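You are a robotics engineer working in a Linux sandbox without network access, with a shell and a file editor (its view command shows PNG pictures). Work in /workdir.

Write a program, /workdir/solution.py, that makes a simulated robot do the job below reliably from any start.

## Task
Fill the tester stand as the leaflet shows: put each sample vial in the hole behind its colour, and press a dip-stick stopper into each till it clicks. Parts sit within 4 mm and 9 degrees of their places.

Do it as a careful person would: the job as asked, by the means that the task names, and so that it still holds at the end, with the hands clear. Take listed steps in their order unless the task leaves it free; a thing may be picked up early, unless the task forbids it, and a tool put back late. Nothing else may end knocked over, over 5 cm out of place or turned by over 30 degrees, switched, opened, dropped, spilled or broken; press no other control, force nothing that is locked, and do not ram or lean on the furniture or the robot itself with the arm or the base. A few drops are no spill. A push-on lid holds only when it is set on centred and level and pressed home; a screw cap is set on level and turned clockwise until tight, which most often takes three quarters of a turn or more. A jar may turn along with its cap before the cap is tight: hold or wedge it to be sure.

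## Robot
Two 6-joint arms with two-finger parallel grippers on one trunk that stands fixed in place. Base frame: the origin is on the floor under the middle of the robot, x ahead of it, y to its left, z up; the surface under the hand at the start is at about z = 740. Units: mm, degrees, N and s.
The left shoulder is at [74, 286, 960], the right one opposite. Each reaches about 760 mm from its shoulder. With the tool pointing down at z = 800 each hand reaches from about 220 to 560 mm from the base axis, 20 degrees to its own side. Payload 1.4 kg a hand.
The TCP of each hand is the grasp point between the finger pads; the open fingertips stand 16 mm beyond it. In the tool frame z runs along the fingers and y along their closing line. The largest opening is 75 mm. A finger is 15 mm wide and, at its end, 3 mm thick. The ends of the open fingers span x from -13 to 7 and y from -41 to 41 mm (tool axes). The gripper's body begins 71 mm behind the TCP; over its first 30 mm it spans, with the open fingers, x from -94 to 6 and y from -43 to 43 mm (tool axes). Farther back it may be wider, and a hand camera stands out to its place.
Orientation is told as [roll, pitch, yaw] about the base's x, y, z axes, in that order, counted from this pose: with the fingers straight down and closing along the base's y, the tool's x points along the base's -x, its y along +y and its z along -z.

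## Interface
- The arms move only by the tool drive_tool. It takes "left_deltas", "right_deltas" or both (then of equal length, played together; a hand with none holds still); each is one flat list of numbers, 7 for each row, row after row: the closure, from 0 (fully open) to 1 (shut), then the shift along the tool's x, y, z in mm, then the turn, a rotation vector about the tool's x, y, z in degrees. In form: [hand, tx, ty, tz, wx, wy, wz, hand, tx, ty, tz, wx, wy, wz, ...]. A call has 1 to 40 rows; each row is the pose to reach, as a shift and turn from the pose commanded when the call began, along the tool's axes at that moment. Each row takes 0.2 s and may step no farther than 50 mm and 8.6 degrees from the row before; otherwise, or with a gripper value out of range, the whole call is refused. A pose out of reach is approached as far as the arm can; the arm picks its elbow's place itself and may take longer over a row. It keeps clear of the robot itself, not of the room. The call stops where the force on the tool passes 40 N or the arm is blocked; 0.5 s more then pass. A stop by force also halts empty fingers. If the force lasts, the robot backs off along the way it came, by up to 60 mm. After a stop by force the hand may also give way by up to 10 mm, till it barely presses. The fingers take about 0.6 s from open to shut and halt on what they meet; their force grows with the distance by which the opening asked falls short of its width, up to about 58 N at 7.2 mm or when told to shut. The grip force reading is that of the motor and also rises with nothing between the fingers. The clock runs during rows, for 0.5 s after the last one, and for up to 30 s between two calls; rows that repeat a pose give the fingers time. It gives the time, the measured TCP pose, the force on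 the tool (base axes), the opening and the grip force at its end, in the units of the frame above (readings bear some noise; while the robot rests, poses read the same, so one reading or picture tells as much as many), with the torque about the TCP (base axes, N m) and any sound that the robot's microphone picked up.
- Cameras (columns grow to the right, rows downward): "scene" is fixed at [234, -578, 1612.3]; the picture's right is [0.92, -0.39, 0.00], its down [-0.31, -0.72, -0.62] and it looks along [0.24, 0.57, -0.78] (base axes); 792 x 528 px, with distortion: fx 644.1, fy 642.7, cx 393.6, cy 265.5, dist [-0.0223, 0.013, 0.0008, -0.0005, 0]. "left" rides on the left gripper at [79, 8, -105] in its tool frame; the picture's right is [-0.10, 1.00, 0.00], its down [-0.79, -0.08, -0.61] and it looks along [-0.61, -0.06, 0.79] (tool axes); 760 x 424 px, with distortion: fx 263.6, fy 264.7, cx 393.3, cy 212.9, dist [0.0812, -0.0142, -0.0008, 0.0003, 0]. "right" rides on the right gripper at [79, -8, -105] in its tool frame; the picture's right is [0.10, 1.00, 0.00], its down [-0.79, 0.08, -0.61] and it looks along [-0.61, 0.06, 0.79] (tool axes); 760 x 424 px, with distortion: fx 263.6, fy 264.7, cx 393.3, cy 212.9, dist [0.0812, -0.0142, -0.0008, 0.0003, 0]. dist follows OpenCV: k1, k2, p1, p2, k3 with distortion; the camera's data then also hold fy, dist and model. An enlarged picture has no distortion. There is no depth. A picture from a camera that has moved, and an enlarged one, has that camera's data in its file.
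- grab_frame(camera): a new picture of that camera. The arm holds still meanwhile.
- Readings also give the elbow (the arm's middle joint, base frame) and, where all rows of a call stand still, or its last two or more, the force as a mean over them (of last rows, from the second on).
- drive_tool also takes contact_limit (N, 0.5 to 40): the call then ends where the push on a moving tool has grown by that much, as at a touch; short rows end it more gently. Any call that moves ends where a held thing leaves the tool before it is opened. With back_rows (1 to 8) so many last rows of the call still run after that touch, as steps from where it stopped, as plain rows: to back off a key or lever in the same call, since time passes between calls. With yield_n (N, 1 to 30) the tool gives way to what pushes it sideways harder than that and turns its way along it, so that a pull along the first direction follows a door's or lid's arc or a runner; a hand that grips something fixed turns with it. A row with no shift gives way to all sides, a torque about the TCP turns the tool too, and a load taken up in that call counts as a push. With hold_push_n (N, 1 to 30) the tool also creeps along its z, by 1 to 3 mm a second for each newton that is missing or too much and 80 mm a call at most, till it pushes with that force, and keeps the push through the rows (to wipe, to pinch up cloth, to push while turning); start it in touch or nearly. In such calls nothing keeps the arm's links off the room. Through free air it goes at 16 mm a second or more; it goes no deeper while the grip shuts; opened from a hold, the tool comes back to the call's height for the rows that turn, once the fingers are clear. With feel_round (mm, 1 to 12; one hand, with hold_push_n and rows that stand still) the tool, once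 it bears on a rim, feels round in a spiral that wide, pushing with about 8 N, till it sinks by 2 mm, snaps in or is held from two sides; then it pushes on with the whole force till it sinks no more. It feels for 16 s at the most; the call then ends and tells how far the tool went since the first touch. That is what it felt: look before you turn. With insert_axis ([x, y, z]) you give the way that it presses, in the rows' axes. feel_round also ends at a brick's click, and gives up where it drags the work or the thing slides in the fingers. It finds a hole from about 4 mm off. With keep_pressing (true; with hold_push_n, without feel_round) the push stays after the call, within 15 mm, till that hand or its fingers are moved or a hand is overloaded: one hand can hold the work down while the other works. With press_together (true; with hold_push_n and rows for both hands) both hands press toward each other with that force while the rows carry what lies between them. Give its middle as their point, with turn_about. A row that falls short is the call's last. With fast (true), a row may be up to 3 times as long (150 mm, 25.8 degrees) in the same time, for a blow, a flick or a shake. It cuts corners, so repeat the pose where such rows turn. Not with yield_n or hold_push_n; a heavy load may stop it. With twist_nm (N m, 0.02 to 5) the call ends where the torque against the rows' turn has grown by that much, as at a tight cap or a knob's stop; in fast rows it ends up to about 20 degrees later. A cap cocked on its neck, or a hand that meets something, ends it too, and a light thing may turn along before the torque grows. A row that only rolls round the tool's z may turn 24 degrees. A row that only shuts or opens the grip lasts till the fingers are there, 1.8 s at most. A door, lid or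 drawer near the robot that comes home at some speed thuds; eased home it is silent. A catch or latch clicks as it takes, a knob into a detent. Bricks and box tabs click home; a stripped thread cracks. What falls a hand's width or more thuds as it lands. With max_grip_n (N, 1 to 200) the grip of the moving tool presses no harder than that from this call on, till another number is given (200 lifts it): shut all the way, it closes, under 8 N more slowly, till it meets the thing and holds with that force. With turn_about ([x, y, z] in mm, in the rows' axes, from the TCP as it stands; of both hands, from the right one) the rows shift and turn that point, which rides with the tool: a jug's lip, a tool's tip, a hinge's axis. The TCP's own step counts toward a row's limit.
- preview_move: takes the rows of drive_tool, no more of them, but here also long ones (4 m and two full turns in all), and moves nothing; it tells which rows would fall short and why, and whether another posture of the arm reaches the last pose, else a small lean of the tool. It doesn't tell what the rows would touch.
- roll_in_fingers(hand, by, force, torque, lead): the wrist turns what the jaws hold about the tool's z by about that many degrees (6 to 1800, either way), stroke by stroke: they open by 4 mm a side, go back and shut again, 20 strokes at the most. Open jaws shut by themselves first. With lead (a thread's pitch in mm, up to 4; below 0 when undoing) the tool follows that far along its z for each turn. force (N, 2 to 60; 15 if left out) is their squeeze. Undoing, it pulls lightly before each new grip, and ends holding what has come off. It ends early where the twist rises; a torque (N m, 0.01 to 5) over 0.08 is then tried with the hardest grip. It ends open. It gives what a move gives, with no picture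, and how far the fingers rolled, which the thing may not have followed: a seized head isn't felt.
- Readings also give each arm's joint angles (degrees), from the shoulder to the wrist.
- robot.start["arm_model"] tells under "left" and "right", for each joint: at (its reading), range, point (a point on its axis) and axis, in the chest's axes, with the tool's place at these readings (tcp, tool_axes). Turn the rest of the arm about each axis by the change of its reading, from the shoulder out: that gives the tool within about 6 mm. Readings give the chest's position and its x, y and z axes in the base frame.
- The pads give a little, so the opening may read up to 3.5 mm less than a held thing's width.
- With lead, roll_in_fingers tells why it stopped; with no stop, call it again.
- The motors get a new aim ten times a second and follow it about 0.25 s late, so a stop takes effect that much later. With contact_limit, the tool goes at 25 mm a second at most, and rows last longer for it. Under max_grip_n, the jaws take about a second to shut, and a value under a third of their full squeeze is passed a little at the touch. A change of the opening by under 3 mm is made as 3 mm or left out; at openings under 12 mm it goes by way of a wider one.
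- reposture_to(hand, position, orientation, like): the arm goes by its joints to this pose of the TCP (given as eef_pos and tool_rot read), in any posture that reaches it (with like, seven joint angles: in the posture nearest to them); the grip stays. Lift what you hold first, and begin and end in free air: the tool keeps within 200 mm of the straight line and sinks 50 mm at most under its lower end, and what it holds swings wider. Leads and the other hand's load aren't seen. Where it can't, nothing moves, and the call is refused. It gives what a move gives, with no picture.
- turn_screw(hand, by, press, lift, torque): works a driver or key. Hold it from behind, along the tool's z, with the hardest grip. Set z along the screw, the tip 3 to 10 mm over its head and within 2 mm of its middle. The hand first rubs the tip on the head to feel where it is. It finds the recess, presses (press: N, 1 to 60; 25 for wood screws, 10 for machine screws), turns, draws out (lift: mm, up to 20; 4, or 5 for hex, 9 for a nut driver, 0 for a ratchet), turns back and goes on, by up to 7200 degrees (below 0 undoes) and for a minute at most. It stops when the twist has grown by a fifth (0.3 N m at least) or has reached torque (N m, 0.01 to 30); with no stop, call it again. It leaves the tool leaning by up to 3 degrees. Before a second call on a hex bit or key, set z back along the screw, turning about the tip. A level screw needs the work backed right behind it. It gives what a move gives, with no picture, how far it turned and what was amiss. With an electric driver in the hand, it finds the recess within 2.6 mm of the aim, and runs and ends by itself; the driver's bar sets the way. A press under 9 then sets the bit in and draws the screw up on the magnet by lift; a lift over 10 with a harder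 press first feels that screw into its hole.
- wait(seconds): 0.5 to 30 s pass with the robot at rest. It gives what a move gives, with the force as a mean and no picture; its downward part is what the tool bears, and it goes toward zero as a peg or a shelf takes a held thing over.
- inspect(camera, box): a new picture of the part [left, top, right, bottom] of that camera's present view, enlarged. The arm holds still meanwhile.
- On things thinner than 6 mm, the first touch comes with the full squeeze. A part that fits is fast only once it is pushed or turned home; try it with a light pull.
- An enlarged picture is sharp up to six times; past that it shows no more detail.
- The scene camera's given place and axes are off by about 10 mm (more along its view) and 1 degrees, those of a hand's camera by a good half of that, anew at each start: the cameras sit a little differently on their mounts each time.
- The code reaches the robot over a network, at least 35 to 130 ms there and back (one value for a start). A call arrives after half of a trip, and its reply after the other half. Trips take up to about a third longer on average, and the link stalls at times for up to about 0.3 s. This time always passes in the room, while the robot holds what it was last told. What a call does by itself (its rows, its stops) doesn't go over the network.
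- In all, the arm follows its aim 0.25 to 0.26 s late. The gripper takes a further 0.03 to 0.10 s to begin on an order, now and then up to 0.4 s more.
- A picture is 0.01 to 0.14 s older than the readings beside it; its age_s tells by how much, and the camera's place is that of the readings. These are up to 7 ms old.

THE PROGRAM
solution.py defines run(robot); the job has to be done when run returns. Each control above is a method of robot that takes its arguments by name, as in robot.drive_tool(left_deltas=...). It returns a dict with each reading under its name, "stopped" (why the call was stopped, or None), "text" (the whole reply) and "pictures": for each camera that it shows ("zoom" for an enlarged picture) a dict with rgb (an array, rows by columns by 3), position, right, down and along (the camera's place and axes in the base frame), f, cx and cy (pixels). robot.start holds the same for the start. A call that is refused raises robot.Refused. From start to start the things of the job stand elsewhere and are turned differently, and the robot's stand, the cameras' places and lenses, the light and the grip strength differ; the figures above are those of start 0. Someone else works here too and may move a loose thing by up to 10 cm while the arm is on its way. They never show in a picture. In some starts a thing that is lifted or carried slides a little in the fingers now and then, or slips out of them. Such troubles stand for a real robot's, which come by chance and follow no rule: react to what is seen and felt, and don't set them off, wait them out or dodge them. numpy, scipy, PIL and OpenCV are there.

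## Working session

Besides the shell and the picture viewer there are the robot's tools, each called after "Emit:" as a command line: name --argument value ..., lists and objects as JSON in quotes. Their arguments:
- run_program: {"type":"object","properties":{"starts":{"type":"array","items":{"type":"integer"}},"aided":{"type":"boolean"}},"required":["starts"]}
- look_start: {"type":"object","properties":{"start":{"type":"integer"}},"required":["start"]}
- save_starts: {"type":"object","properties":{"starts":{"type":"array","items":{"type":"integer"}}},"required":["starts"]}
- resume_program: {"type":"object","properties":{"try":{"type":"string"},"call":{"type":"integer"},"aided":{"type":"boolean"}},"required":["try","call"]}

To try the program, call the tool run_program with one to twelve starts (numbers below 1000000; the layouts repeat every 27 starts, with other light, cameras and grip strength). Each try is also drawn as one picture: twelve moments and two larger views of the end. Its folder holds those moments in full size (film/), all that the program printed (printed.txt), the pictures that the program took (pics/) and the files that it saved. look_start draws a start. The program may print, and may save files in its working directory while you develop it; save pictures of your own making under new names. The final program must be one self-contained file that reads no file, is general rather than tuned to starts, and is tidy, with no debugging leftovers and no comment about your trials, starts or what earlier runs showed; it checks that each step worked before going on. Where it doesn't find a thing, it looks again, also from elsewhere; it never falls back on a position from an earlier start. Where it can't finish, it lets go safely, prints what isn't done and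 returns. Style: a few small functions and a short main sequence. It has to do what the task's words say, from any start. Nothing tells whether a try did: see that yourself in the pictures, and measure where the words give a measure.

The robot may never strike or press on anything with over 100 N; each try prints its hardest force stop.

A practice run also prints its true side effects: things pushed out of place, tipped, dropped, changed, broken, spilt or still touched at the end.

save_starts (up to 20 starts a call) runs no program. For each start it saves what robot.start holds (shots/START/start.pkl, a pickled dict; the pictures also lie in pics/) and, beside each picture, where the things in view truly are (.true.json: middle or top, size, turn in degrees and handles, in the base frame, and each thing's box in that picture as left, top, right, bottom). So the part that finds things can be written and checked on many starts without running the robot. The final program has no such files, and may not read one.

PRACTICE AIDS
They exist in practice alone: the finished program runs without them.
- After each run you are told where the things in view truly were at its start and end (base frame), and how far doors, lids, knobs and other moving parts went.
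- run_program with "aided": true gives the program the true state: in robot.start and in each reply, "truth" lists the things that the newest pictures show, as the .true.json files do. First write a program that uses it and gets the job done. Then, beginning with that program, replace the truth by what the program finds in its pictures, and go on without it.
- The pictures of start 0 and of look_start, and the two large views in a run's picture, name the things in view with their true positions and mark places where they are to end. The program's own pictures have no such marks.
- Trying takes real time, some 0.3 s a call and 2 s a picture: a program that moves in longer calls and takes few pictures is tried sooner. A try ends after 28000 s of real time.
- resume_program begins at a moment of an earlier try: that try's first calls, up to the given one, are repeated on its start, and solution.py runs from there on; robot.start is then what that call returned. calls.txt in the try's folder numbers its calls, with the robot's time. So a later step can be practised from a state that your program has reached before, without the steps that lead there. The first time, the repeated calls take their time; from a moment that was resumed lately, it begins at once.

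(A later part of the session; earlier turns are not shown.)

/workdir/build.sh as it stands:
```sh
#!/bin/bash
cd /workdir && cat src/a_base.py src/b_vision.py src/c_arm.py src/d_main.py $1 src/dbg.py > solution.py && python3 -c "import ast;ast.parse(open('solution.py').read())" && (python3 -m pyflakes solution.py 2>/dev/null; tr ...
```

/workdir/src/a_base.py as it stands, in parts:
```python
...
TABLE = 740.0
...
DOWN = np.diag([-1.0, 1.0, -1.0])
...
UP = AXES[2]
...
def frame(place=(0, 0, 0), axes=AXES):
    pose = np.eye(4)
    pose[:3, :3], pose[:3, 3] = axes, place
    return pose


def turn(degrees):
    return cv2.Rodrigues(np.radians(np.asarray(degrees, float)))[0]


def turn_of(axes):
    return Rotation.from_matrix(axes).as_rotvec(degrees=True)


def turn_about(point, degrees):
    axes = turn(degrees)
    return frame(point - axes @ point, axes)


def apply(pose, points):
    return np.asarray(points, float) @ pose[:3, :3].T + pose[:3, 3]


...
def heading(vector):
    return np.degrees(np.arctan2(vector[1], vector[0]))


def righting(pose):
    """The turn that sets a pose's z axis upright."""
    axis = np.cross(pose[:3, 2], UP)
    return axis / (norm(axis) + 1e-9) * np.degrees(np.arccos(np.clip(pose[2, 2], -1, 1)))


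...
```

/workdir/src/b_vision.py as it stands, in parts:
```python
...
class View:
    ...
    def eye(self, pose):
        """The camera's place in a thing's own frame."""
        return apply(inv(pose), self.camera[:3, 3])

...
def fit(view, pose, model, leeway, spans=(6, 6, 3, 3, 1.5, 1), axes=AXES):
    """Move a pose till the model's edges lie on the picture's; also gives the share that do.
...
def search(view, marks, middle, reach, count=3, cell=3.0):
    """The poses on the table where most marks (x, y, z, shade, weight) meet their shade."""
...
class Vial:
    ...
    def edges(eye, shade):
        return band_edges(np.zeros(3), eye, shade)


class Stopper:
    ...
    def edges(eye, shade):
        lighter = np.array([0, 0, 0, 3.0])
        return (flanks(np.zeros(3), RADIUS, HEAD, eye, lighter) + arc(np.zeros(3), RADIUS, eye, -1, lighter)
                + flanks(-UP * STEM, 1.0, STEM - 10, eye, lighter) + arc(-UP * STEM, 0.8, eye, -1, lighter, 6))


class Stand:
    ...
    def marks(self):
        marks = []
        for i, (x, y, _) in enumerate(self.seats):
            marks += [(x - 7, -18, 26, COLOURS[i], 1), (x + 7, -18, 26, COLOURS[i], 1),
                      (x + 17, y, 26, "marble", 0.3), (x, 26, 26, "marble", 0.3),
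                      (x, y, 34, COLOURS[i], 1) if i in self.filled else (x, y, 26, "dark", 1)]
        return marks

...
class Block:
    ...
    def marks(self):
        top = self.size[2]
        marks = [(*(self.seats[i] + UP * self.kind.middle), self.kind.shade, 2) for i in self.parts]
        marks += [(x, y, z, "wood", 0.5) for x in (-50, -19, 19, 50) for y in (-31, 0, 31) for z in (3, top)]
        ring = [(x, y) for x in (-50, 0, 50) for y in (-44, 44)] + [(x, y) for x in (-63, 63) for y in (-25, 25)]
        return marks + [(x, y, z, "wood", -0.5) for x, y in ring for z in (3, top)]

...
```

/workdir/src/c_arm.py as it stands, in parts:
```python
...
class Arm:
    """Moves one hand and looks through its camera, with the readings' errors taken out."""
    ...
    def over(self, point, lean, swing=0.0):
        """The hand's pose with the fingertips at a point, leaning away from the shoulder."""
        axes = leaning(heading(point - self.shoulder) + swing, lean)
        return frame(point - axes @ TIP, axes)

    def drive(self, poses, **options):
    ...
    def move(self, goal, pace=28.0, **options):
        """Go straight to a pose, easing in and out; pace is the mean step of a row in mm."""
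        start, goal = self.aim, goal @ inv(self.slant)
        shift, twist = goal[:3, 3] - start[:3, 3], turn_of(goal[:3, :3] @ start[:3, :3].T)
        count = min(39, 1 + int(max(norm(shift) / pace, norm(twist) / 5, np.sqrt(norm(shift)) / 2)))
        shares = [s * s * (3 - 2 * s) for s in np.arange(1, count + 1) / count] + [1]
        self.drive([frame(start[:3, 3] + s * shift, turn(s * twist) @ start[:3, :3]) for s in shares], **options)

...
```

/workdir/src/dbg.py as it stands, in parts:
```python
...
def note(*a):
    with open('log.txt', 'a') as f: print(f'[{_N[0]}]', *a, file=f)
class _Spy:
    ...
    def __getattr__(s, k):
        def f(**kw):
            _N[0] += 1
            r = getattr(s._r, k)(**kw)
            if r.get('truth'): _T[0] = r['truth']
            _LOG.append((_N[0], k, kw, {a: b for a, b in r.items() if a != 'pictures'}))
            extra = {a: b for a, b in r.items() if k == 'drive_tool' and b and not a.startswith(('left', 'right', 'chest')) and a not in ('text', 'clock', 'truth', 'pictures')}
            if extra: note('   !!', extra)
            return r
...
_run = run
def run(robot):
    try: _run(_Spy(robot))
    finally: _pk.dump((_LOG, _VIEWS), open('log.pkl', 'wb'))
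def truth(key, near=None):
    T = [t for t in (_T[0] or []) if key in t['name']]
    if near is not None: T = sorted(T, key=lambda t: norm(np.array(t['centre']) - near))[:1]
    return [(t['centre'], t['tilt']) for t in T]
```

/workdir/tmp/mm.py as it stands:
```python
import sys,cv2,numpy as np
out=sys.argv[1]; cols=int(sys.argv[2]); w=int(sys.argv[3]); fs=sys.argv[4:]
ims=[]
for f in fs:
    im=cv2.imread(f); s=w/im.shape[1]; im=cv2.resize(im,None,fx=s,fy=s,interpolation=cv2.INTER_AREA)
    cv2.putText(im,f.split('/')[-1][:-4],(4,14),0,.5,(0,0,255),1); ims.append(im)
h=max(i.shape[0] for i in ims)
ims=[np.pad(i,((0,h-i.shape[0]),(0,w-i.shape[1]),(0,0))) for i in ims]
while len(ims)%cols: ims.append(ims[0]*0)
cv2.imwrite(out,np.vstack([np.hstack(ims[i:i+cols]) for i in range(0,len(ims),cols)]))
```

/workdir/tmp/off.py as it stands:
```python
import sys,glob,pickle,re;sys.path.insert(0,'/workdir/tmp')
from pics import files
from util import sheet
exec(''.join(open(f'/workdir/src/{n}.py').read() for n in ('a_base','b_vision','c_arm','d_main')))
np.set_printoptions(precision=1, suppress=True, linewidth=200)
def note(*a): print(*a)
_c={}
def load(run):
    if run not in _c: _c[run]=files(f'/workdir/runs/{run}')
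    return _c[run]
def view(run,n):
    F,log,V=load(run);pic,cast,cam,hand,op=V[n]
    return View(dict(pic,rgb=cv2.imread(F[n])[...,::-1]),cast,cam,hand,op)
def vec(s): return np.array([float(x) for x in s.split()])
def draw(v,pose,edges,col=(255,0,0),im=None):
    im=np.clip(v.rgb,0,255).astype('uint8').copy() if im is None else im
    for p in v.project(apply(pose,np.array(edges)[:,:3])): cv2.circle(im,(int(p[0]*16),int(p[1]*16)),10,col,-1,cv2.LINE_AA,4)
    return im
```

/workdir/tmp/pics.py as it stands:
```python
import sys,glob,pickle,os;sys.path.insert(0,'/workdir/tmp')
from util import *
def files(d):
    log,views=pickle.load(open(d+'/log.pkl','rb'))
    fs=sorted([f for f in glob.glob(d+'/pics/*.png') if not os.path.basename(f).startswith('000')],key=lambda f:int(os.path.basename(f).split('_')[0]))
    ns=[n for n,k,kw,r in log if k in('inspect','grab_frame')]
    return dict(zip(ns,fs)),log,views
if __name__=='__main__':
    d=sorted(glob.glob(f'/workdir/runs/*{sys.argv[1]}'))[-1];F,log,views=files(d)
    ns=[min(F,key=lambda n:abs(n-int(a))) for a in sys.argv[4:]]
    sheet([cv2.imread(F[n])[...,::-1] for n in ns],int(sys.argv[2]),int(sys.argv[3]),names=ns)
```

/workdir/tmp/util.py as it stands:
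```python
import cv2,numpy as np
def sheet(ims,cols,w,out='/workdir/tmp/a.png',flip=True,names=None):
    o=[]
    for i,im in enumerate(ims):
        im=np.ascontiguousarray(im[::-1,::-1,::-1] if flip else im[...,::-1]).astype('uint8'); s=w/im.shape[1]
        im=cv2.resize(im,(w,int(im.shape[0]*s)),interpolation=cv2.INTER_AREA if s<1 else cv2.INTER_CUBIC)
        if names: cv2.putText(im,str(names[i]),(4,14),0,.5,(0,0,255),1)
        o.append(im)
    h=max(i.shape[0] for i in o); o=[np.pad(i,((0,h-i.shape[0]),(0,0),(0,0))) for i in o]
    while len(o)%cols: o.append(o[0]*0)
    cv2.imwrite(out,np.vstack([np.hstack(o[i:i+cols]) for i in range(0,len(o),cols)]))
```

```bash
cd /workdir && cat > tmp/mp.py <<'EOF'
import sys;sys.path.insert(0,'/workdir/tmp')
from pics import *
ims=[];names=[]
for a in sys.argv[4:]:
    s,ns=a.split(':');F,log,views=files(f'/workdir/runs/{sys.argv[1]}_start{s}')
    for n in ns.split(','):
        n=min(F,key=lambda k:abs(k-int(n)));ims.append(cv2.imread(F[n])[...,::-1]);names.append(f'{s}:{n}')
sheet(ims,int(sys.argv[2]),int(sys.argv[3]),names=names)
EOF
python3 tmp/mp.py 012 3 506 0:58 8:38 1:40,42 11:7,8; cat > tmp/t5.py <<'EOF'
exec(open('/workdir/tmp/off.py').read())
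for run in ('011_start7','012_start0','012_start1','012_start2','012_start4','012_start5','012_start6','012_start8','012_start12'):
    F,log,V=load(run);L=open(f'/workdir/runs/{run}/log.txt').read()
    for m in re.finditer(r'\[(\d+)\] +press 21',L):
        n=int(m[1]);T=np.eye(4)
        for k in (n-1,n):
            kw=log[k-1][2];r=np.array([v for a,v in kw.items() if 'deltas' in a][0]).reshape(-1,7)[-1];T=T@frame(r[1:4],turn(r[4:]))
        print(run,n,round(norm(T[:3,3])),round(norm(turn_of(T[:3,:3])),1),bool(log[n-1][3]['stopped']),end=' | ')
    print()
EOF
python3 tmp/t5.py; grep -B3 -A3 "^\[381\]    !!" runs/012_start0/log.txt | cut -c1-150
```

```text
011_start7 263 122 21.6 False | 011_start7 302 123 21.8 False | 011_start7 341 120 21.3 False | 011_start7 380 118 21.2 False | 011_start7 419 118 21.0 False | 011_start7 458 119 21.2 False | 
012_start0 263 115 19.7 False | 012_start0 302 110 19.5 False | 012_start0 341 104 18.8 False | 012_start0 380 103 19.1 False | 012_start0 419 101 18.6 False | 
012_start1 315 130 22.9 False | 012_start1 355 174 28.6 True | 
012_start2 304 171 28.4 True | 
012_start4 278 143 23.9 True | 
012_start5 251 152 26.7 True | 
012_start6 263 154 25.6 True | 
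012_start8 249 113 19.1 False | 012_start8 288 114 19.7 False | 012_start8 327 110 19.3 False | 012_start8 366 108 18.7 False | 012_start8 405 107 18.6 False | 
012_start12 368 164 27.8 True | 
[379]     press 12 [-5.3 -0.5 -3. ] [-0.5  1.   0.2] [ 1.2  0.1 11. ]
[380]    !! {'heard': 'snap'}
[380]     press 21 [-6.6 -2.7 -6.3] [-0.6  1.8  0.3] [-0.3  1.4 19.4]
[381]    !! {'stopped': 'stopped in row 3 (right hand): the force on the tool passed its limit at 40 N (the readings are from after the stop); the com
[381]     rest [-1.6  0.8 -0.9]
[382]   held 0.26 [ 6.3  1.8 21. ] moved [0.3 1.8 3.1] [ 1.7 -8.4 -0.3] tilt [-2.9  7.1  0. ] [426.2 -36.3 782.4] [([425.0, -48.0, 781.0], 0)] 12.5
[383]    !! {'stops so far': '1, the hardest at 40 N'}
```

View /workdir/tmp/a.png

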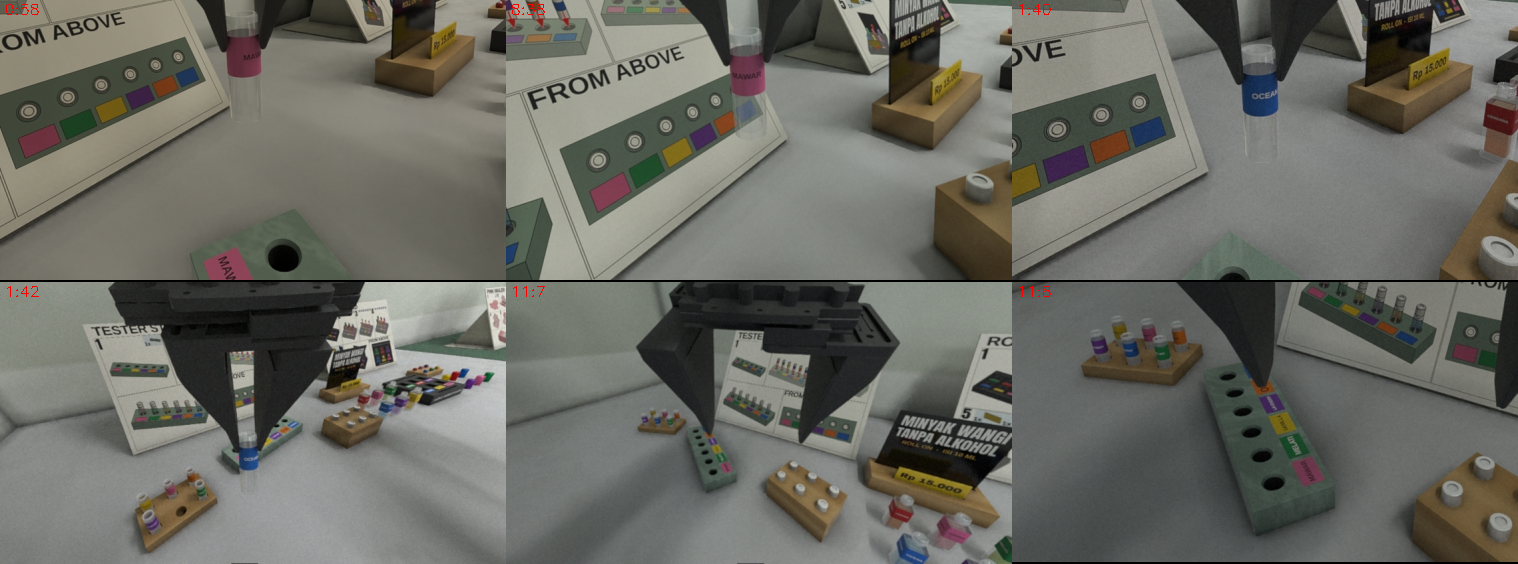

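```bash
cd /workdir && grep -m1 -B11 "did not go in" runs/012_start12/log.txt | cut -c1-170; echo; grep -h " in \[" runs/012_start{2,9,10,12}/log.txt | awk '{printf "%s %s %s %s %s %s| ",$1,$3,$4,$5,$6,$7}'; echo; grep -m1 -B8 "stopper block was not" runs/012_start12/log.txt | grep fit | cut -c1-150; grep -E "TROUBLE|TAKE|heard| in " runs/012_start3/log.txt | cut -c1-70 | head -22; cat > tmp/t6.py <<'EOF'
exec(open('/workdir/tmp/off.py').read())
st=Stand();v=view('012_start11',7);w=view('012_start11',8)
for g in search(v,st.marks(),np.array([500,0,TABLE]),390)[:1]:
    p=g
    for vv in (v,v,v,w,w,w):
        p,q=fit(vv,p,st.edges,(30,30,15,4,4,10));print(round(q,2),p[:3,3],righting(p),heading(p[:3,0]))
sheet([draw(v,p,st.edges(v.eye(p))),draw(w,p,st.edges(w.eye(p)))]+[view('012_start12',n).rgb.clip(0,255) for n in (84,273)],2,700)
EOF
python3 tmp/t6.py
```

```text
[74]   fit left tester stand 0.93 [571.8  40.4 738.5] [-0.2  0.1  0.6] [ 0.3 -0.2  0. ] 28.4 tip [613.7  73.4 825.2]
[75]   held 1.0 [20.2  0.3 44.6] moved [-3.7  0.3  1. ] [-0.3  0.4  0.2] tilt [ 0.2  0.7 -0. ] [617.   72.3 816.3] [([617.0, 71.0, 818.0], 0)] 12.9
[76]     miss 31 [-2.2  0.5 -5.2]
[77]   fit left tester stand 0.91 [572.6  41.1 738.5] [0.4 0.2 0.3] [ 0.1  0.2 -0. ] 28.4 tip [609.4  75.  805.6]
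[78]   held 1.0 [20.2  0.3 45.1] moved [-3.5  0.5  0.4] [-0.4 -0.2  0.2] tilt [-0.5 -0.4  0. ] [613.   73.7 796.3] [([612.0, 72.0, 798.0], 1)] 12.9
[79]     miss 25 [ 0.5 -1.1  4. ]
[80]   fit left tester stand 0.9 [572.3  41.3 738.1] [-0.1  0.  -0.4] [ 0.1  0.1 -0. ] 28.5 tip [612.   74.1 809.2]
[81]   held 1.0 [20.2  0.3 45.2] moved [-3.4  0.4  0. ] [-0.3 -0.6  0.2] tilt [-0.5 -0.2  0. ] [615.9  72.7 799.9] [([615.0, 71.0, 802.0], 0)] 12.9
[82]     miss 21 [ 1.4 -2.4  3.9]
[83]     in [ 3.4 -0.6 14.5] [-0.1  0.5  6. ]
[84]   held 1.0 [21.9  0.1 43.8] moved [-1.6  0.2 -1.5] [ 0.   2.2 -0. ] tilt [-0.8 -1.9  0. ] [616.7  73.9 785.3] [([615.0, 71.0, 789.0], 2)] 12.9
[84] TROUBLE the vial did not go in

[63] [ 7.5 -3.4 15.7] [| [124] [ 0.8 -1.3 -1.2] [0.3| [155] [ 1. 0.3 -0.5] [-0.4| [186] [ 2.3 -0.6 -0.6] [-1.| [217] [ 1.3 0.1 -1.7] [| [259] [-0.4 0.4 -3.9] [ 0.6| [300] [1.8 1.4 1.9] [1.4 2.4| [126] [ 1.5 -0.6 10.2] [-0.5| [158] [ 1. -0.9 0.1] [| [283] [ 1.2 -0.3 -0.9] [| [125] [ 0.5 0. -1.3] [-0.1| [156] [0.9 0.1 1.6] [-3.8 1.4| [187] [-1.4 0.3 14.1] [-0.8 1.| [204] [ 0.4 0. 16.3] [-1.| [221] [ 0.6 -0.4 16.2] [-2.9| [238] [-1.3 0.6 -0.2] [ 2.2| [269] [ 1. -0.3 -0.1] [-2.3| [380] [-34.7 2.6 59.2] [ 0.2| [52] [ 1.3 0.3 -0.3] [-1.1| [83] [ 3.4 -0.6 14.5] [-0.1| [100] [ 9.5 -3.8 15. ]| [117] [-0.8 -0.6 -0.2] [ 3.| [148] [ 0.7 -0.3 -2.5] [-0.5| [179] [ 0.1 -0.7 -2.3] [0.1| [210] [-0.1 0.5 -2.4] [-2.3 0.6| [241] [ 1.3 -0.3 -0.9] [| [364] [1.6 1.8 1.9] [0.1 0.3| 
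[267]   fit right stopper block 0.82 [ 529.1 -211.4  751.3] [ 0.6 -2.4  0.2] [ 0.1  0.1 -0. ] 114.0 tip [ 495.  -181.7  839.6]
[269]   fit right stopper block 0.77 [ 528.9 -211.2  751.3] [0.  0.1 0.1] [ 0.1  0.1 -0. ] 114.1 tip [ 493.6 -185.1  817.5]
[271]   fit right stopper block 0.72 [ 528.8 -211.1  751.2] [ 0. -0.  0.] [ 0. -0.  0.] 114.1 tip [ 494.6 -185.1  806.1]
[273]   fit right stopper block 0.7 [ 528.4 -210.1  751.4] [-0.4  1.   0.2] [-0.1  0.   0. ] 114.3 tip [ 493.7 -184.4  799.3]
[277]   fit right stopper block 0.9 [ 528.3 -203.8  743.2] [-0.7  0.7  0.9] [-0.3 -0.3  0. ] 114.1 tip [ 350.8 -170.   938.1]
[23] TAKE right blue 4 5 621 {0: 'orange', 1: 'pink', 2: 'yellow', 3: 
[47] TROUBLE the tester stand was not where it had been
[58] TROUBLE the tester stand was not where it had been
[69] TROUBLE the tester stand was not where it had been
[80] TROUBLE the tester stand was not where it had been
[95]     in [-0.4 -0.3 -0.3] [0.2 0.  0.7]
[98] TAKE right orange 0 4 602 {0: 'orange', 1: 'pink', 2: 'yellow', 3
[128]     in [-0.8 -0.9 -3.3] [ 0.8 -0.2  0.9]
[133] TAKE left purple 5 3 609 {1: 'pink', 2: 'yellow', 3: 'green', 5:
[161]     in [ 2.5 -1.9 14.7] [ 3.1 -1.6  6.1]
[162] TROUBLE the vial did not go in
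[178]     in [-0.6  0.  -2.4] [-1.4  1.   0.6]
[182] TAKE left yellow 2 2 595 {1: 'pink', 2: 'yellow', 3: 'green'}
[188] TROUBLE the vial block was not where it had been
[189] TAKE left yellow 2 2 595 {0: 'green', 1: 'pink', 2: 'yellow'}
[194] TROUBLE the vial block was not where it had been
[195] TAKE left yellow 2 2 595 {0: 'green', 1: 'pink', 2: 'yellow'}
[200] TROUBLE the vial block was not where it had been
[201] TAKE left yellow 2 2 595 {0: 'green', 1: 'pink', 2: 'yellow'}
[206] TROUBLE the vial block was not where it had been
[207] TAKE left yellow 2 2 595 {0: 'green', 1: 'pink', 2: 'yellow'}
[212] TROUBLE the vial block was not where it had been
0.58 [722.9  33.8 727. ] [-0.1 -1.8  0. ] -106.80873959894136
0.64 [742.   44.7 716.4] [-0.3 -0.4  0. ] -105.65911583956365
0.68 [759.5  54.9 706.7] [-1.1  1.3  0. ] -103.66736240367759
0.66 [775.4  65.8 699.5] [-3.4  2.9  0. ] -99.70648238394568
0.68 [777.7  67.4 698.2] [-3.8  3.3  0. ] -99.22226536414074
0.68 [778.   67.6 698. ] [-3.8  3.3  0. ] -99.16616139428969
```

View /workdir/tmp/a.png

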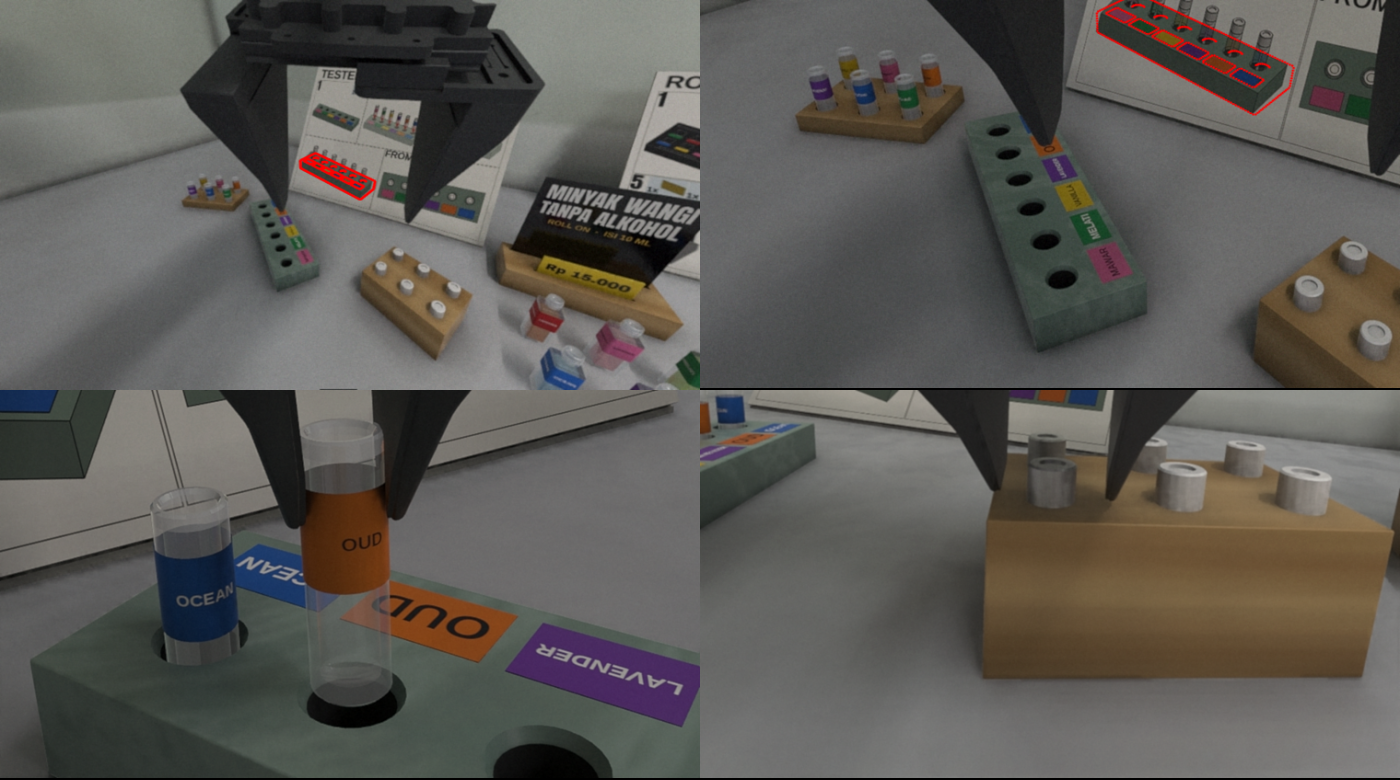

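```bash
cd /workdir && cat > tmp/t7.py <<'EOF'
exec(open('/workdir/tmp/off.py').read())
import matplotlib;matplotlib.use('Agg');import matplotlib.pyplot as plt
EOF
python3 tmp/t7.py 2>&1 | tail -1; cat > tmp/t7.py <<'EOF'
exec(open('/workdir/tmp/off.py').read())
IDX=[0,1,3,4,5,6]
def fk(m,q):
    T=np.eye(4);J=[]
    for i,a in zip(IDX,q):
        p=np.array(m['point'][i])+[0,0,960];ax=np.array(m['axis'][i]);J.append((apply(T,p),T[:3,:3]@ax))
        T=T@turn_about(p,ax*(a-m['at'][i]))
    T=T@frame(np.array(m['tcp'])+[0,0,960],np.array(m['tool_axes']).T)
    return T,np.array([np.r_[np.cross(a,T[:3,3]-p)*np.pi/180,a] for p,a in J]).T
def diff(A,B): return np.r_[A[:3,3]-B[:3,3],turn_of(A[:3,:3]@B[:3,:3].T)]
def ik(m,T,q):
    q=np.array(q,float)
    for _ in range(4):
        A,J=fk(m,q);q+=np.clip(np.linalg.solve(J,diff(T,A)),-10,10)
    return q
def tool(r,h): return frame(r[h+'_eef_pos'],Rotation.from_euler('xyz',r[h+'_tool_rot'],degrees=True).as_matrix()@DOWN)
def table(run,h):
    F,log,V=load(run);st=pickle.load(open(f'/workdir/shots/{run.split("start")[1]}/start.pkl','rb'));m=st['arm_model'][h]
    aim=tool(st,h);o=[];qp=qap=np.zeros(6)
    for n,k,kw,r in log:
        if h+'_deltas' in kw:
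            if r['stopped']: break
            row=np.array(kw[h+'_deltas']).reshape(-1,7)[-1];aim=aim@frame(row[1:4],turn(row[4:]))
            q0=np.array(r[h+'_joint angles'])[IDX];q=ik(m,tool(r,h),q0);qa=ik(m,aim,q0)
            o.append((n,qa-qap,q-qp,qa-q,diff(tool(r,h),aim)[:3]));qp,qap=q,qa
    return o
if __name__=='__main__':
    np.set_printoptions(precision=2,formatter={'float':lambda x:'%6.2f'%x})
    for n,da,dq,lag,e in table('012_start12','left'):
        if 54<n<120: print(n,'daim',da,'lag',lag,'err',e)
EOF
python3 tmp/t7.py
```

```text
ModuleNotFoundError: No module named 'matplotlib'
55 daim [  0.00  -0.79 -22.66  23.45   0.00   0.00] lag [ -0.06   1.25  -1.87   1.09  -0.18  -0.04] err [ -0.15  -0.15   3.42]
56 daim [ -1.68 -44.21  78.19 -29.95  -2.17  -1.46] lag [ -0.18  -0.53   0.10   0.15  -0.38  -0.26] err [  0.28  -0.60  -3.13]
58 daim [ -0.00   4.08   5.81  -9.89  -0.00  -0.00] lag [ -0.23   0.22   0.01   0.40  -0.41  -0.30] err [  1.79  -1.36   2.24]
60 daim [  0.04   2.64   2.59  -5.23   0.02   0.03] lag [ -0.21   0.49  -0.21   0.25  -0.40  -0.29] err [  0.64  -0.88   2.84]
62 daim [  0.02   1.78   0.44  -2.22   0.01   0.02] lag [ -0.12   0.39  -0.10   0.14  -0.36  -0.21] err [  0.89  -0.35   2.47]
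64 daim [  0.04   1.11   0.36  -1.47   0.02   0.03] lag [ -0.13   0.39  -0.16   0.29  -0.36  -0.21] err [  1.15  -0.45   2.48]
66 daim [  0.00  -0.00   0.00   0.00   0.00   0.00] lag [ -0.03   0.10  -0.09   0.20  -0.00   0.03] err [  0.35  -0.35   0.58]
68 daim [ -0.00 -11.77  -9.82  21.60   0.00  -0.00] lag [ -0.04  -0.38  -0.69   0.57  -0.05   0.11] err [ -1.95   0.55  -5.82]
70 daim [  3.63  42.88 -72.31  29.43   0.74   0.65] lag [  0.08   0.67  -0.93   0.32   0.16  -0.10] err [ -0.82   0.68   1.77]
73 daim [  0.10  -0.94  14.56 -13.63   0.05   0.09] lag [  0.13  -0.32   1.35  -1.07   0.23   0.03] err [  1.00   0.32   3.19]
76 daim [ -0.02  -0.36   3.92  -3.56  -0.01  -0.01] lag [  0.11  -0.52   0.75  -0.87   0.23   0.01] err [ -1.03   0.88  -2.07]
79 daim [ -0.07   0.87  -1.69   0.83  -0.04  -0.06] lag [  0.02   0.25  -0.06  -0.33   0.18  -0.07] err [ -1.08  -0.00   1.67]
82 daim [ -0.08   0.01   1.79  -1.79  -0.04  -0.07] lag [ -0.14   0.21   0.71  -0.75   0.09  -0.20] err [  0.08  -1.99   5.17]
83 daim [ -0.18   1.23   4.07  -5.29  -0.10  -0.15] lag [ -0.10   1.84   1.25  -2.01  -0.01  -0.33] err [  2.68  -2.36  22.60]
85 daim [ -0.00  -2.65 -19.11  21.76   0.00  -0.00] lag [ -0.06   0.12  -0.06   0.11   0.08  -0.21] err [ -0.02  -1.06   1.06]
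87 daim [  0.28  -4.15   8.87  -7.25   0.33   0.18] lag [  0.09  -0.76   0.19  -0.38   0.21  -0.13] err [ -1.52   0.81  -7.09]
90 daim [ -0.02   1.88   7.00  -8.87  -0.01  -0.02] lag [  0.06   0.67   0.14  -0.27   0.27  -0.14] err [  0.67  -0.55   7.25]
93 daim [ -0.04  -0.07   6.57  -6.50  -0.02  -0.03] lag [  0.05   0.38   0.12  -0.36   0.27  -0.15] err [ -0.05  -0.42   3.99]
96 daim [ -0.03   0.50  -0.39  -0.11  -0.02  -0.02] lag [  0.00   0.19   0.28  -0.62   0.15  -0.19] err [ -0.77  -0.29   2.58]
99 daim [ -0.03   0.45  -0.25  -0.20  -0.02  -0.02] lag [  0.02   0.45  -0.19  -0.41   0.16  -0.18] err [ -1.47   0.09   2.65]
100 daim [ -0.02   2.05   1.75  -3.80  -0.01  -0.02] lag [  0.02   1.54   0.98  -0.57   0.23  -0.15] err [  6.33  -2.98  20.43]
102 daim [ -0.00  -4.40 -15.45  19.86  -0.00   0.00] lag [  0.13  -0.17  -0.64   0.25   0.23  -0.09] err [ -1.27   1.12  -5.09]
104 daim [  0.11   0.18  -0.41   0.41   0.15   0.15] lag [  0.05   0.12  -1.02   0.71   0.38   0.06] err [ -1.01  -0.24  -3.70]
107 daim [ -0.02   1.19   9.17 -10.35  -0.01  -0.01] lag [ -0.07   0.09   0.66  -0.63   0.01  -0.03] err [  0.29  -0.98   3.82]
110 daim [  0.11   0.26   4.31  -4.58   0.06   0.09] lag [  0.05   0.08   0.86  -0.83   0.08   0.07] err [  1.10  -0.04   4.62]
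113 daim [  0.06   0.35   0.79  -1.14   0.03   0.05] lag [  0.04   0.22   0.49  -0.49   0.07   0.06] err [  1.00  -0.13   4.28]
116 daim [  0.02   0.19   0.43  -0.62   0.01   0.02] lag [  0.17   0.13   0.81  -0.74   0.15   0.17] err [  1.85   0.83   4.97]
117 daim [  0.09   1.74   2.58  -4.32   0.05   0.07] lag [  0.03   0.38   1.10  -1.48  -0.02   0.22] err [  1.16   0.08   7.73]
119 daim [  0.00   0.00  -0.00   0.00   0.00   0.00] lag [  0.02   0.20   0.02  -0.32  -0.02   0.21] err [ -0.34   0.58   1.53]
```

```bash
cd /workdir && python3 - <<'EOF'
s=open('src/dbg.py').read()
s=s.replace("""    try: _run(_Spy(robot))
""","""    try: _run(_Spy(robot))
    except Exception as e:
        import traceback
        note('EVENT CRASH', repr(e)); note(traceback.format_exc()); print('CRASH', repr(e)[:80])
""")
s=s.replace("""not a.startswith(('left', 'right', 'chest'))""","""not a.startswith(('left', 'right', 'chest', 'stops', 'stopped in'))""")
open('src/dbg.py','w').write(s)
EOF
cat > tmp/e3.py <<'EOF'
def run(robot):
    L=Arm(robot,'left');rng=np.random.default_rng(0)
    for d,lean in ((620,37),(620,41),(500,25)):
      p=L.shoulder+turn(UP*-25)@[d,0,0];p[2]=880
      for mode in ('t1','t5','t12','call5','dither'):
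        L.move(L.over(p+[-30,0,20],lean));E=[];q=p.copy()
        for dz in (0,14,8,6,4,3):
            q=q+[*rng.normal(0,1.2,2),-dz];g=L.over(q,lean);s=L.aim
            rows=[frame(s[:3,3]+(g-s)[:3,3]*k,g[:3,:3]) for k in (.26,.74,1)]
            if mode[0]=='t': L.drive(rows+[g]*int(mode[1:]))
            elif mode=='call5': L.drive(rows);L.drive([g]*5)
            else: L.drive(rows+[frame(np.array([.2,.4,1])*a)@g for a in (-6,-6,5,5,-4,-4,3,3,-2,-2,1,1,0)])
            E.append(turn(UP*25)@(L.tip-q))
        note(d,lean,mode,*np.array(E).T)
EOF
./build.sh tmp/e3.py
```

```text
(no output)
```

Emit:
run_program --starts '[12]' --aided true

```text
start 12: the program ran to its end; ended at 280 s after 123 calls; force stops 0; side effects: none; picture: runs/013_start12/film.png
truly, at the start (base frame, mm): marble tester stand middle [571.0, 41.0, 753.0], turned 26.0 degrees; pink sample vial middle [482.0, 190.0, 768.0], turned -91.0 degrees; green sample vial middle [443.0, 153.0, 768.0], turned -91.0 degrees; yellow sample vial middle [483.0, 228.0, 768.0], turned -91.0 degrees; purple sample vial middle [445.0, 229.0, 768.0], turned -91.0 degrees; orange sample vial middle [481.0, 152.0, 768.0], turned -91.0 degrees; blue sample vial middle [444.0, 191.0, 768.0], turned -91.0 degrees; dip-stick stopper middle [496.0, -188.0, 772.0], turned -66.0 degrees; dip-stick stopper middle [511.0, -222.0, 772.0], turned -66.0 degrees; dip-stick stopper middle [526.0, -257.0, 772.0], turned -66.0 degrees; dip-stick stopper middle [530.0, -172.0, 772.0], turned -66.0 degrees; dip-stick stopper middle [546.0, -207.0, 772.0], turned -66.0 degrees; dip-stick stopper middle [561.0, -242.0, 772.0], turned -66.0 degrees; yellow roll-on bottle middle [445.0, -460.0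, 773.0], turned -90.0 degrees; purple roll-on bottle middle [445.0, -404.0, 773.0], turned -90.0 degrees; blue roll-on bottle middle [445.0, -348.0, 773.0], turned -90.0 degrees
truly, at the end (base frame, mm): marble tester stand middle [571.0, 41.0, 753.0], turned 26.0 degrees; pink sample vial middle [482.0, 190.0, 768.0], turned -91.0 degrees; green sample vial middle [443.0, 153.0, 768.0], turned -91.0 degrees; purple sample vial middle [445.0, 229.0, 768.0], turned -91.0 degrees; orange sample vial middle [481.0, 152.0, 768.0], turned -91.0 degrees; blue sample vial middle [444.0, 191.0, 768.0], turned -91.0 degrees; dip-stick stopper middle [496.0, -188.0, 772.0], turned -66.0 degrees; dip-stick stopper middle [511.0, -222.0, 772.0], turned -66.0 degrees; dip-stick stopper middle [526.0, -257.0, 772.0], turned -66.0 degrees; dip-stick stopper middle [530.0, -172.0, 772.0], turned -66.0 degrees; dip-stick stopper middle [546.0, -207.0, 772.0], turned -66.0 degrees; dip-stick stopper middle [561.0, -242.0, 772.0], turned -66.0 degrees; vial block middle [463.0, 191.0, 748.0], turned -91.0 degrees; yellow roll-on bottle middle [445.0, -460.0, 773.0], turned -90.0 degrees; purple roll-on bottle middle [445.0, -404.0, 773.0], turned -90.0 degrees; blue roll-on bottle middle [445.0, -348.0, 773.0], turned -90.0 degrees
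```

```bash
cd /workdir && cat runs/013_start12/log.txt
```

```text
[7] 620 37 t1 [ 0.7 -0.6 -0.2 -1.5 -1.3 -1.5] [-0.9 -0.6 -0.5  0.1  0.4  0.8] [ 5.  -3.9 -3.4 -1.1 -1.7 -3.4]
[14] 620 37 t5 [-0.9  0.7 -1.  -1.1 -1.  -1.7] [-0.9 -0.1 -0.2 -0.7 -0.5 -0.4] [ 1.9  1.8 -4.1 -3.8 -3.  -5. ]
[21] 620 37 t12 [-0.1 -1.  -1.6 -0.4 -1.4 -1.6] [0.  0.4 0.1 0.7 0.7 0.3] [ 1.8 -3.3 -5.1 -2.5 -4.2 -5. ]
[34] 620 37 call5 [ 0.3 -1.5 -1.3 -1.6 -0.7  0.2] [-0.7 -0.8 -1.5 -0.9 -1.  -1.7] [ 1.7 -3.  -5.4 -4.   0.8  1. ]
[41] 620 37 dither [ 1.   0.5 -1.  -1.6 -1.1 -0.9] [-2.2 -0.3 -0.5  0.1 -0.7 -0.1] [ 2.7  2.2 -0.8 -5.1 -1.2 -3.2]
[48] 620 41 t1 [-1.  -0.3 -0.9 -0.2 -1.3 -0.3] [-1.8 -0.5 -0.7 -1.3  0.   0. ] [2.7 4.9 2.8 5.4 4.  3.6]
[55] 620 41 t5 [-0.2  1.1 -0.4 -1.2 -0.2  0.1] [-0.2 -0.7 -0.7 -1.3 -0.9 -0.2] [ 2.2  6.4  0.6 -1.1  2.1  4.9]
[62] 620 41 t12 [-1.   0.7 -0.   0.3 -0.2 -0.5] [-2.  -1.6 -1.2 -1.5 -0.8 -0.4] [1.4 5.6 2.5 1.  1.4 0.9]
[75] 620 41 call5 [-0.1 -0.4 -0.9  0.8 -0.7  0.3] [-1.   0.3 -0.3  0.3  0.6  0.5] [1.  1.3 2.2 6.  3.4 2.5]
[82] 620 41 dither [ 0.5 -1.3 -0.2 -1.   0.3  0.3] [ 0.9  1.1  0.9  0.5  0.  -1. ] [ 2.4 -0.7  1.3 -0.2  1.1  2.5]
[89] 500 25 t1 [-2.4  0.1  0.8  0.2  0.6  0.1] [-0.8  0.7  0.2  0.5  1.3  1.7] [0.  2.9 3.  0.7 3.  1.6]
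[96] 500 25 t5 [-1.3 -0.2  0.2 -0.6 -0.4 -0.2] [ 0.  -0.2 -1.1 -1.  -0.6 -0.3] [ 1.4  3.2  2.6 -0.7  1.2  2.7]
[103] 500 25 t12 [-2.8  0.   0.2 -0.6  0.6 -0.3] [0.4 0.3 0.5 0.3 0.8 1.3] [-0.3  2.4  2.6  1.9  5.1  3.5]
[116] 500 25 call5 [-2.  -0.2  0.3  0.6 -1.2 -0.4] [-0.1  1.4  1.   1.2  1.2  1.8] [0.7 4.3 3.9 3.5 2.9 3.4]
[123] 500 25 dither [ 0.  -0.3 -0.5  0.1 -0.4 -1.4] [ 1.2  0.1 -0.1 -0.5  0.7  0.8] [ 1.5  0.1  0.4 -0.8 -2.7 -3. ]
```

```bash
cd /workdir && cat > tmp/mv.py <<'EOF'
"""calls at which things that are not held truly moved"""
import sys,pickle,numpy as np
log,_=pickle.load(open(f'/workdir/runs/{sys.argv[1]}/log.pkl','rb'))
last={}
for n,k,kw,r in log:
    for t in r.get('truth') or []:
        nm=t['name']
        if 'dip' in nm or ('vial' in nm and 'block' not in nm and not (len(sys.argv)>2 and sys.argv[2] in nm)): continue
        c=np.array(t['centre'])
        if nm in last and np.linalg.norm(c-last[nm][1])>3.5: print(last[nm][0],'->',n,nm,c,c-last[nm][1],t.get('tilt'))
        last[nm]=(n,c)
EOF
python3 tmp/mv.py 012_start3 blue| head -40; grep -E "TAKE|TOW" runs/012_start3/log.txt | tail -2 | cut -c1-60; python3 tmp/mm.py tmp/a.png 2 760 $(ls runs/012_start3/film/* | sed -n '4,7p')
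```

```text
35 -> 36 blue sample vial [495. 104. 863.] [-1. -1. 95.] 1
37 -> 38 blue sample vial [616. -28. 872.] [ 121. -132.    9.] 0
39 -> 40 blue sample vial [ 350. -169.  933.] [-266. -141.   60.] 16
44 -> 45 blue sample vial [330. -32. 933.] [-20. 137.   0.] 15
48 -> 49 blue sample vial [613. -19. 875.] [283.  13. -58.] 1
50 -> 51 blue sample vial [ 346. -171.  935.] [-267. -152.   60.] 16
55 -> 56 blue sample vial [324. -33. 934.] [-22. 138.  -1.] 16
59 -> 60 blue sample vial [613. -20. 871.] [289.  13. -63.] 1
61 -> 62 blue sample vial [ 346. -170.  934.] [-267. -150.   63.] 16
66 -> 67 blue sample vial [323. -34. 934.] [-23. 136.   0.] 16
70 -> 71 blue sample vial [614. -20. 874.] [291.  14. -60.] 2
72 -> 73 blue sample vial [ 345. -170.  934.] [-269. -150.   60.] 14
77 -> 78 blue sample vial [324. -34. 933.] [-21. 136.  -1.] 14
81 -> 82 blue sample vial [595. -21. 875.] [271.  13. -58.] 1
84 -> 85 blue sample vial [613. -27. 832.] [ 18.  -6. -43.] 1
87 -> 88 blue sample vial [619. -28. 804.] [  6.  -1. -28.] 1
90 -> 91 blue sample vial [619. -28. 798.] [ 0.  0. -6.] 1
93 -> 94 blue sample vial [620. -28. 794.] [ 1.  0. -4.] 1
94 -> 95 blue sample vial [621. -27. 773.] [  1.   1. -21.] 2
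99 -> 100 blue sample vial [618. -24. 771.] [-2.  4.  0.] 0
99 -> 100 vial block [509. 105. 748.] [-3.  3.  0.] 0
313 -> 314 marble tester stand [520.  -5. 753.] [-24.  62.   0.] 0
313 -> 314 blue sample vial [580.  56. 771.] [-39.  81.   0.] 0
313 -> 314 stopper block [606. -47. 763.] [ 38. 182.   0.] 0
297 -> 314 vial block [504. 107. 748.] [-2.  3.  0.] 0
316 -> 317 marble tester stand [514.   0. 753.] [-6.  5.  0.] 0
316 -> 317 blue sample vial [576.  59. 771.] [-4.  3.  0.] 0
316 -> 317 stopper block [ 493. -118.  763.] [-113.  -71.    0.] 0
316 -> 317 vial block [500. 112. 748.] [-4.  5.  0.] 0
332 -> 333 marble tester stand [502.  -7. 753.] [-12.  -7.   0.] 0
332 -> 333 blue sample vial [388. -70. 747.] [-189. -130.  -24.] 90
348 -> 349 marble tester stand [495. -12. 753.] [-7. -5.  0.] 0
348 -> 349 blue sample vial [384. -76. 747.] [-4. -6.  0.] 90
364 -> 365 marble tester stand [486. -21. 753.] [-9. -9.  0.] 0
364 -> 365 blue sample vial [376. -80. 747.] [-8. -4.  0.] 90
[292] TAKE left pink 1 0 565 {0: 'green', 1: 'pink', 2: 'yel
[298] TAKE right white 4 5 623 {0: 'white', 1: 'white', 2: '
```

View /workdir/tmp/a.png

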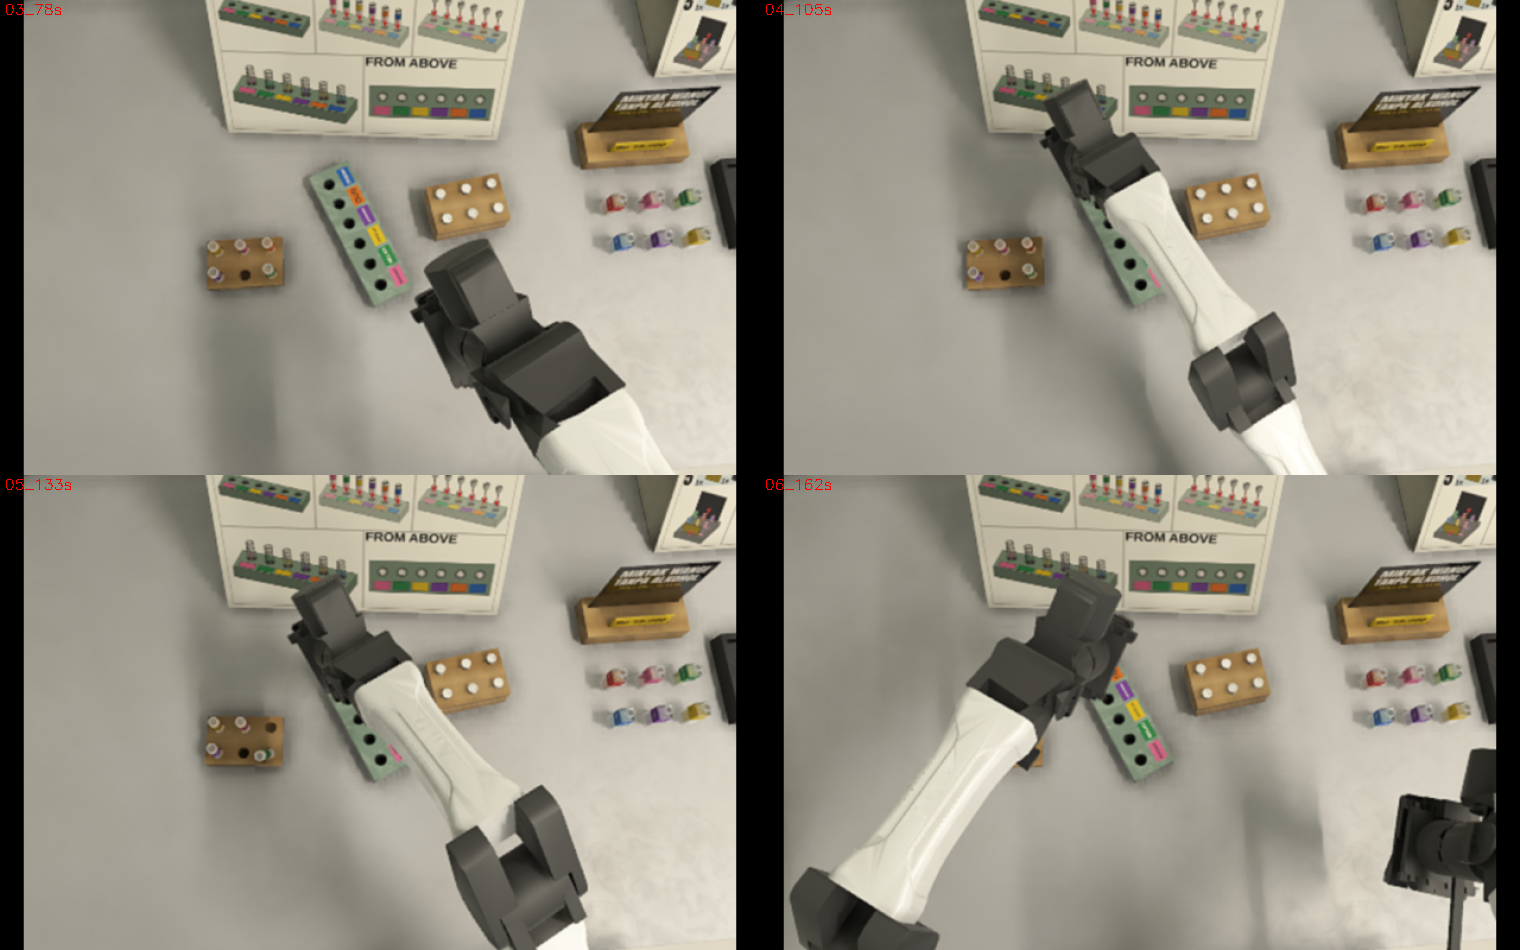

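```bash
cd /workdir && awk -F'[][]' '($2>=108 && $2<=114)||($2>=306 && $2<=314)' runs/012_start3/log.txt | cut -c1-175; python3 tmp/mv.py 012_start3 green | grep green | head -5;  python3 tmp/mp.py 012 3 506 3:108,110,112,308,310,312; python3 - <<'EOF'
import pickle,numpy as np
log,_=pickle.load(open('/workdir/runs/012_start3/log.pkl','rb'))
for n,k,kw,r in log:
    if k=='drive_tool' and 307<=n<=313: print(n,r['right_eef_pos'],r['right_force'],np.round(kw['right_deltas'][-7:],1))
EOF
```

```text
[108]     miss 0 [-0.6 -1.1 -0.6]
[109]   fit right vial block 0.78 [510.6 108.2 740.5] [-0.6  1.3  0.2] [-0.   0.1  0. ] 86.8 tip [526.8  66.4 779.2]
[109] grasp [22.3  2.2 45.5]
[111]   held 1.0 [20.3  0.2 43.4] moved [-2.1  0.2 -2.1] [ 0.6 -0.2 -0.4] tilt [ 0.3  0.4 -0. ] [527.7  67.9 768.6] [([526.0, 65.0, 768.0], 1)] 13.0
[114]   held 1.0 [20.3  0.1 43.3] moved [-2.1  0.1 -2.2] [ 0.7 -0.3 -0.4] tilt [ 0.9 -0.2  0. ] [526.   66.1 778.6] [([524.0, 63.0, 778.0], 1)] 13.0
[306]   fit right stopper block 0.86 [ 572.  -228.9  737.7] [-0.3 -1.2  0. ] [-0.  -0.1  0. ] 97.9 tip [ 551.4 -230.7  793.5]
[307]     miss 0 [-0.3 -0.2 -0.4]
[308]   fit right stopper block 0.83 [ 572.5 -229.1  737.9] [ 0.4 -0.1  0.1] [ 0.  -0.1  0. ] 97.9 tip [ 551.1 -231.8  785.5]
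[308] grasp [ 5.2 -0.2 18.6]
[310]   held 0.0 [ 3.3  0.3 22. ] moved [-1.9  0.3  3.4] [ 0.1  0.2 -0. ] tilt [-0.1 -0.   0. ] [ 558.  -230.1  768.7] [([550.0, -231.0, 773.0], 2)] 13.0
[313]   held 0.15 [ 5.3  3.  18.8] moved [0.1 3.  0.3] [-0.2  0.2  0.1] tilt [-0.2 -0.8  0. ] [ 551.3 -228.5  777.1] [([548.0, -231.0, 780.0], 1)] 12.7
99 -> 100 green sample vial [483.  73. 769.] [-10.   9.   1.] 21
313 -> 314 green sample vial [478.  74. 769.] [-3.  3.  0.] 20
316 -> 317 green sample vial [474.  79. 769.] [-4.  5.  0.] 19
307 [546.6, -232.7, 801.2] [-0.3, 0.9, 1.6] [ 0.6  5.2 -1.2  6.4 -0.   0.   0. ]
309 [547.1, -232.5, 801.1] [-0.7, -0.7, 0.4] [ 1.  0.  0.  0. -0.  0.  0.]
311 [545.2, -232.9, 808.6] [-0.1, 0.9, -0.7] [  1.   -9.6   0.1 -12.7  -0.    0.    0. ]
312 [545.2, -232.9, 808.6] [0.2, 0.6, -2.2] [ 1.  0.  0.  0. -0.  0.  0.]
```

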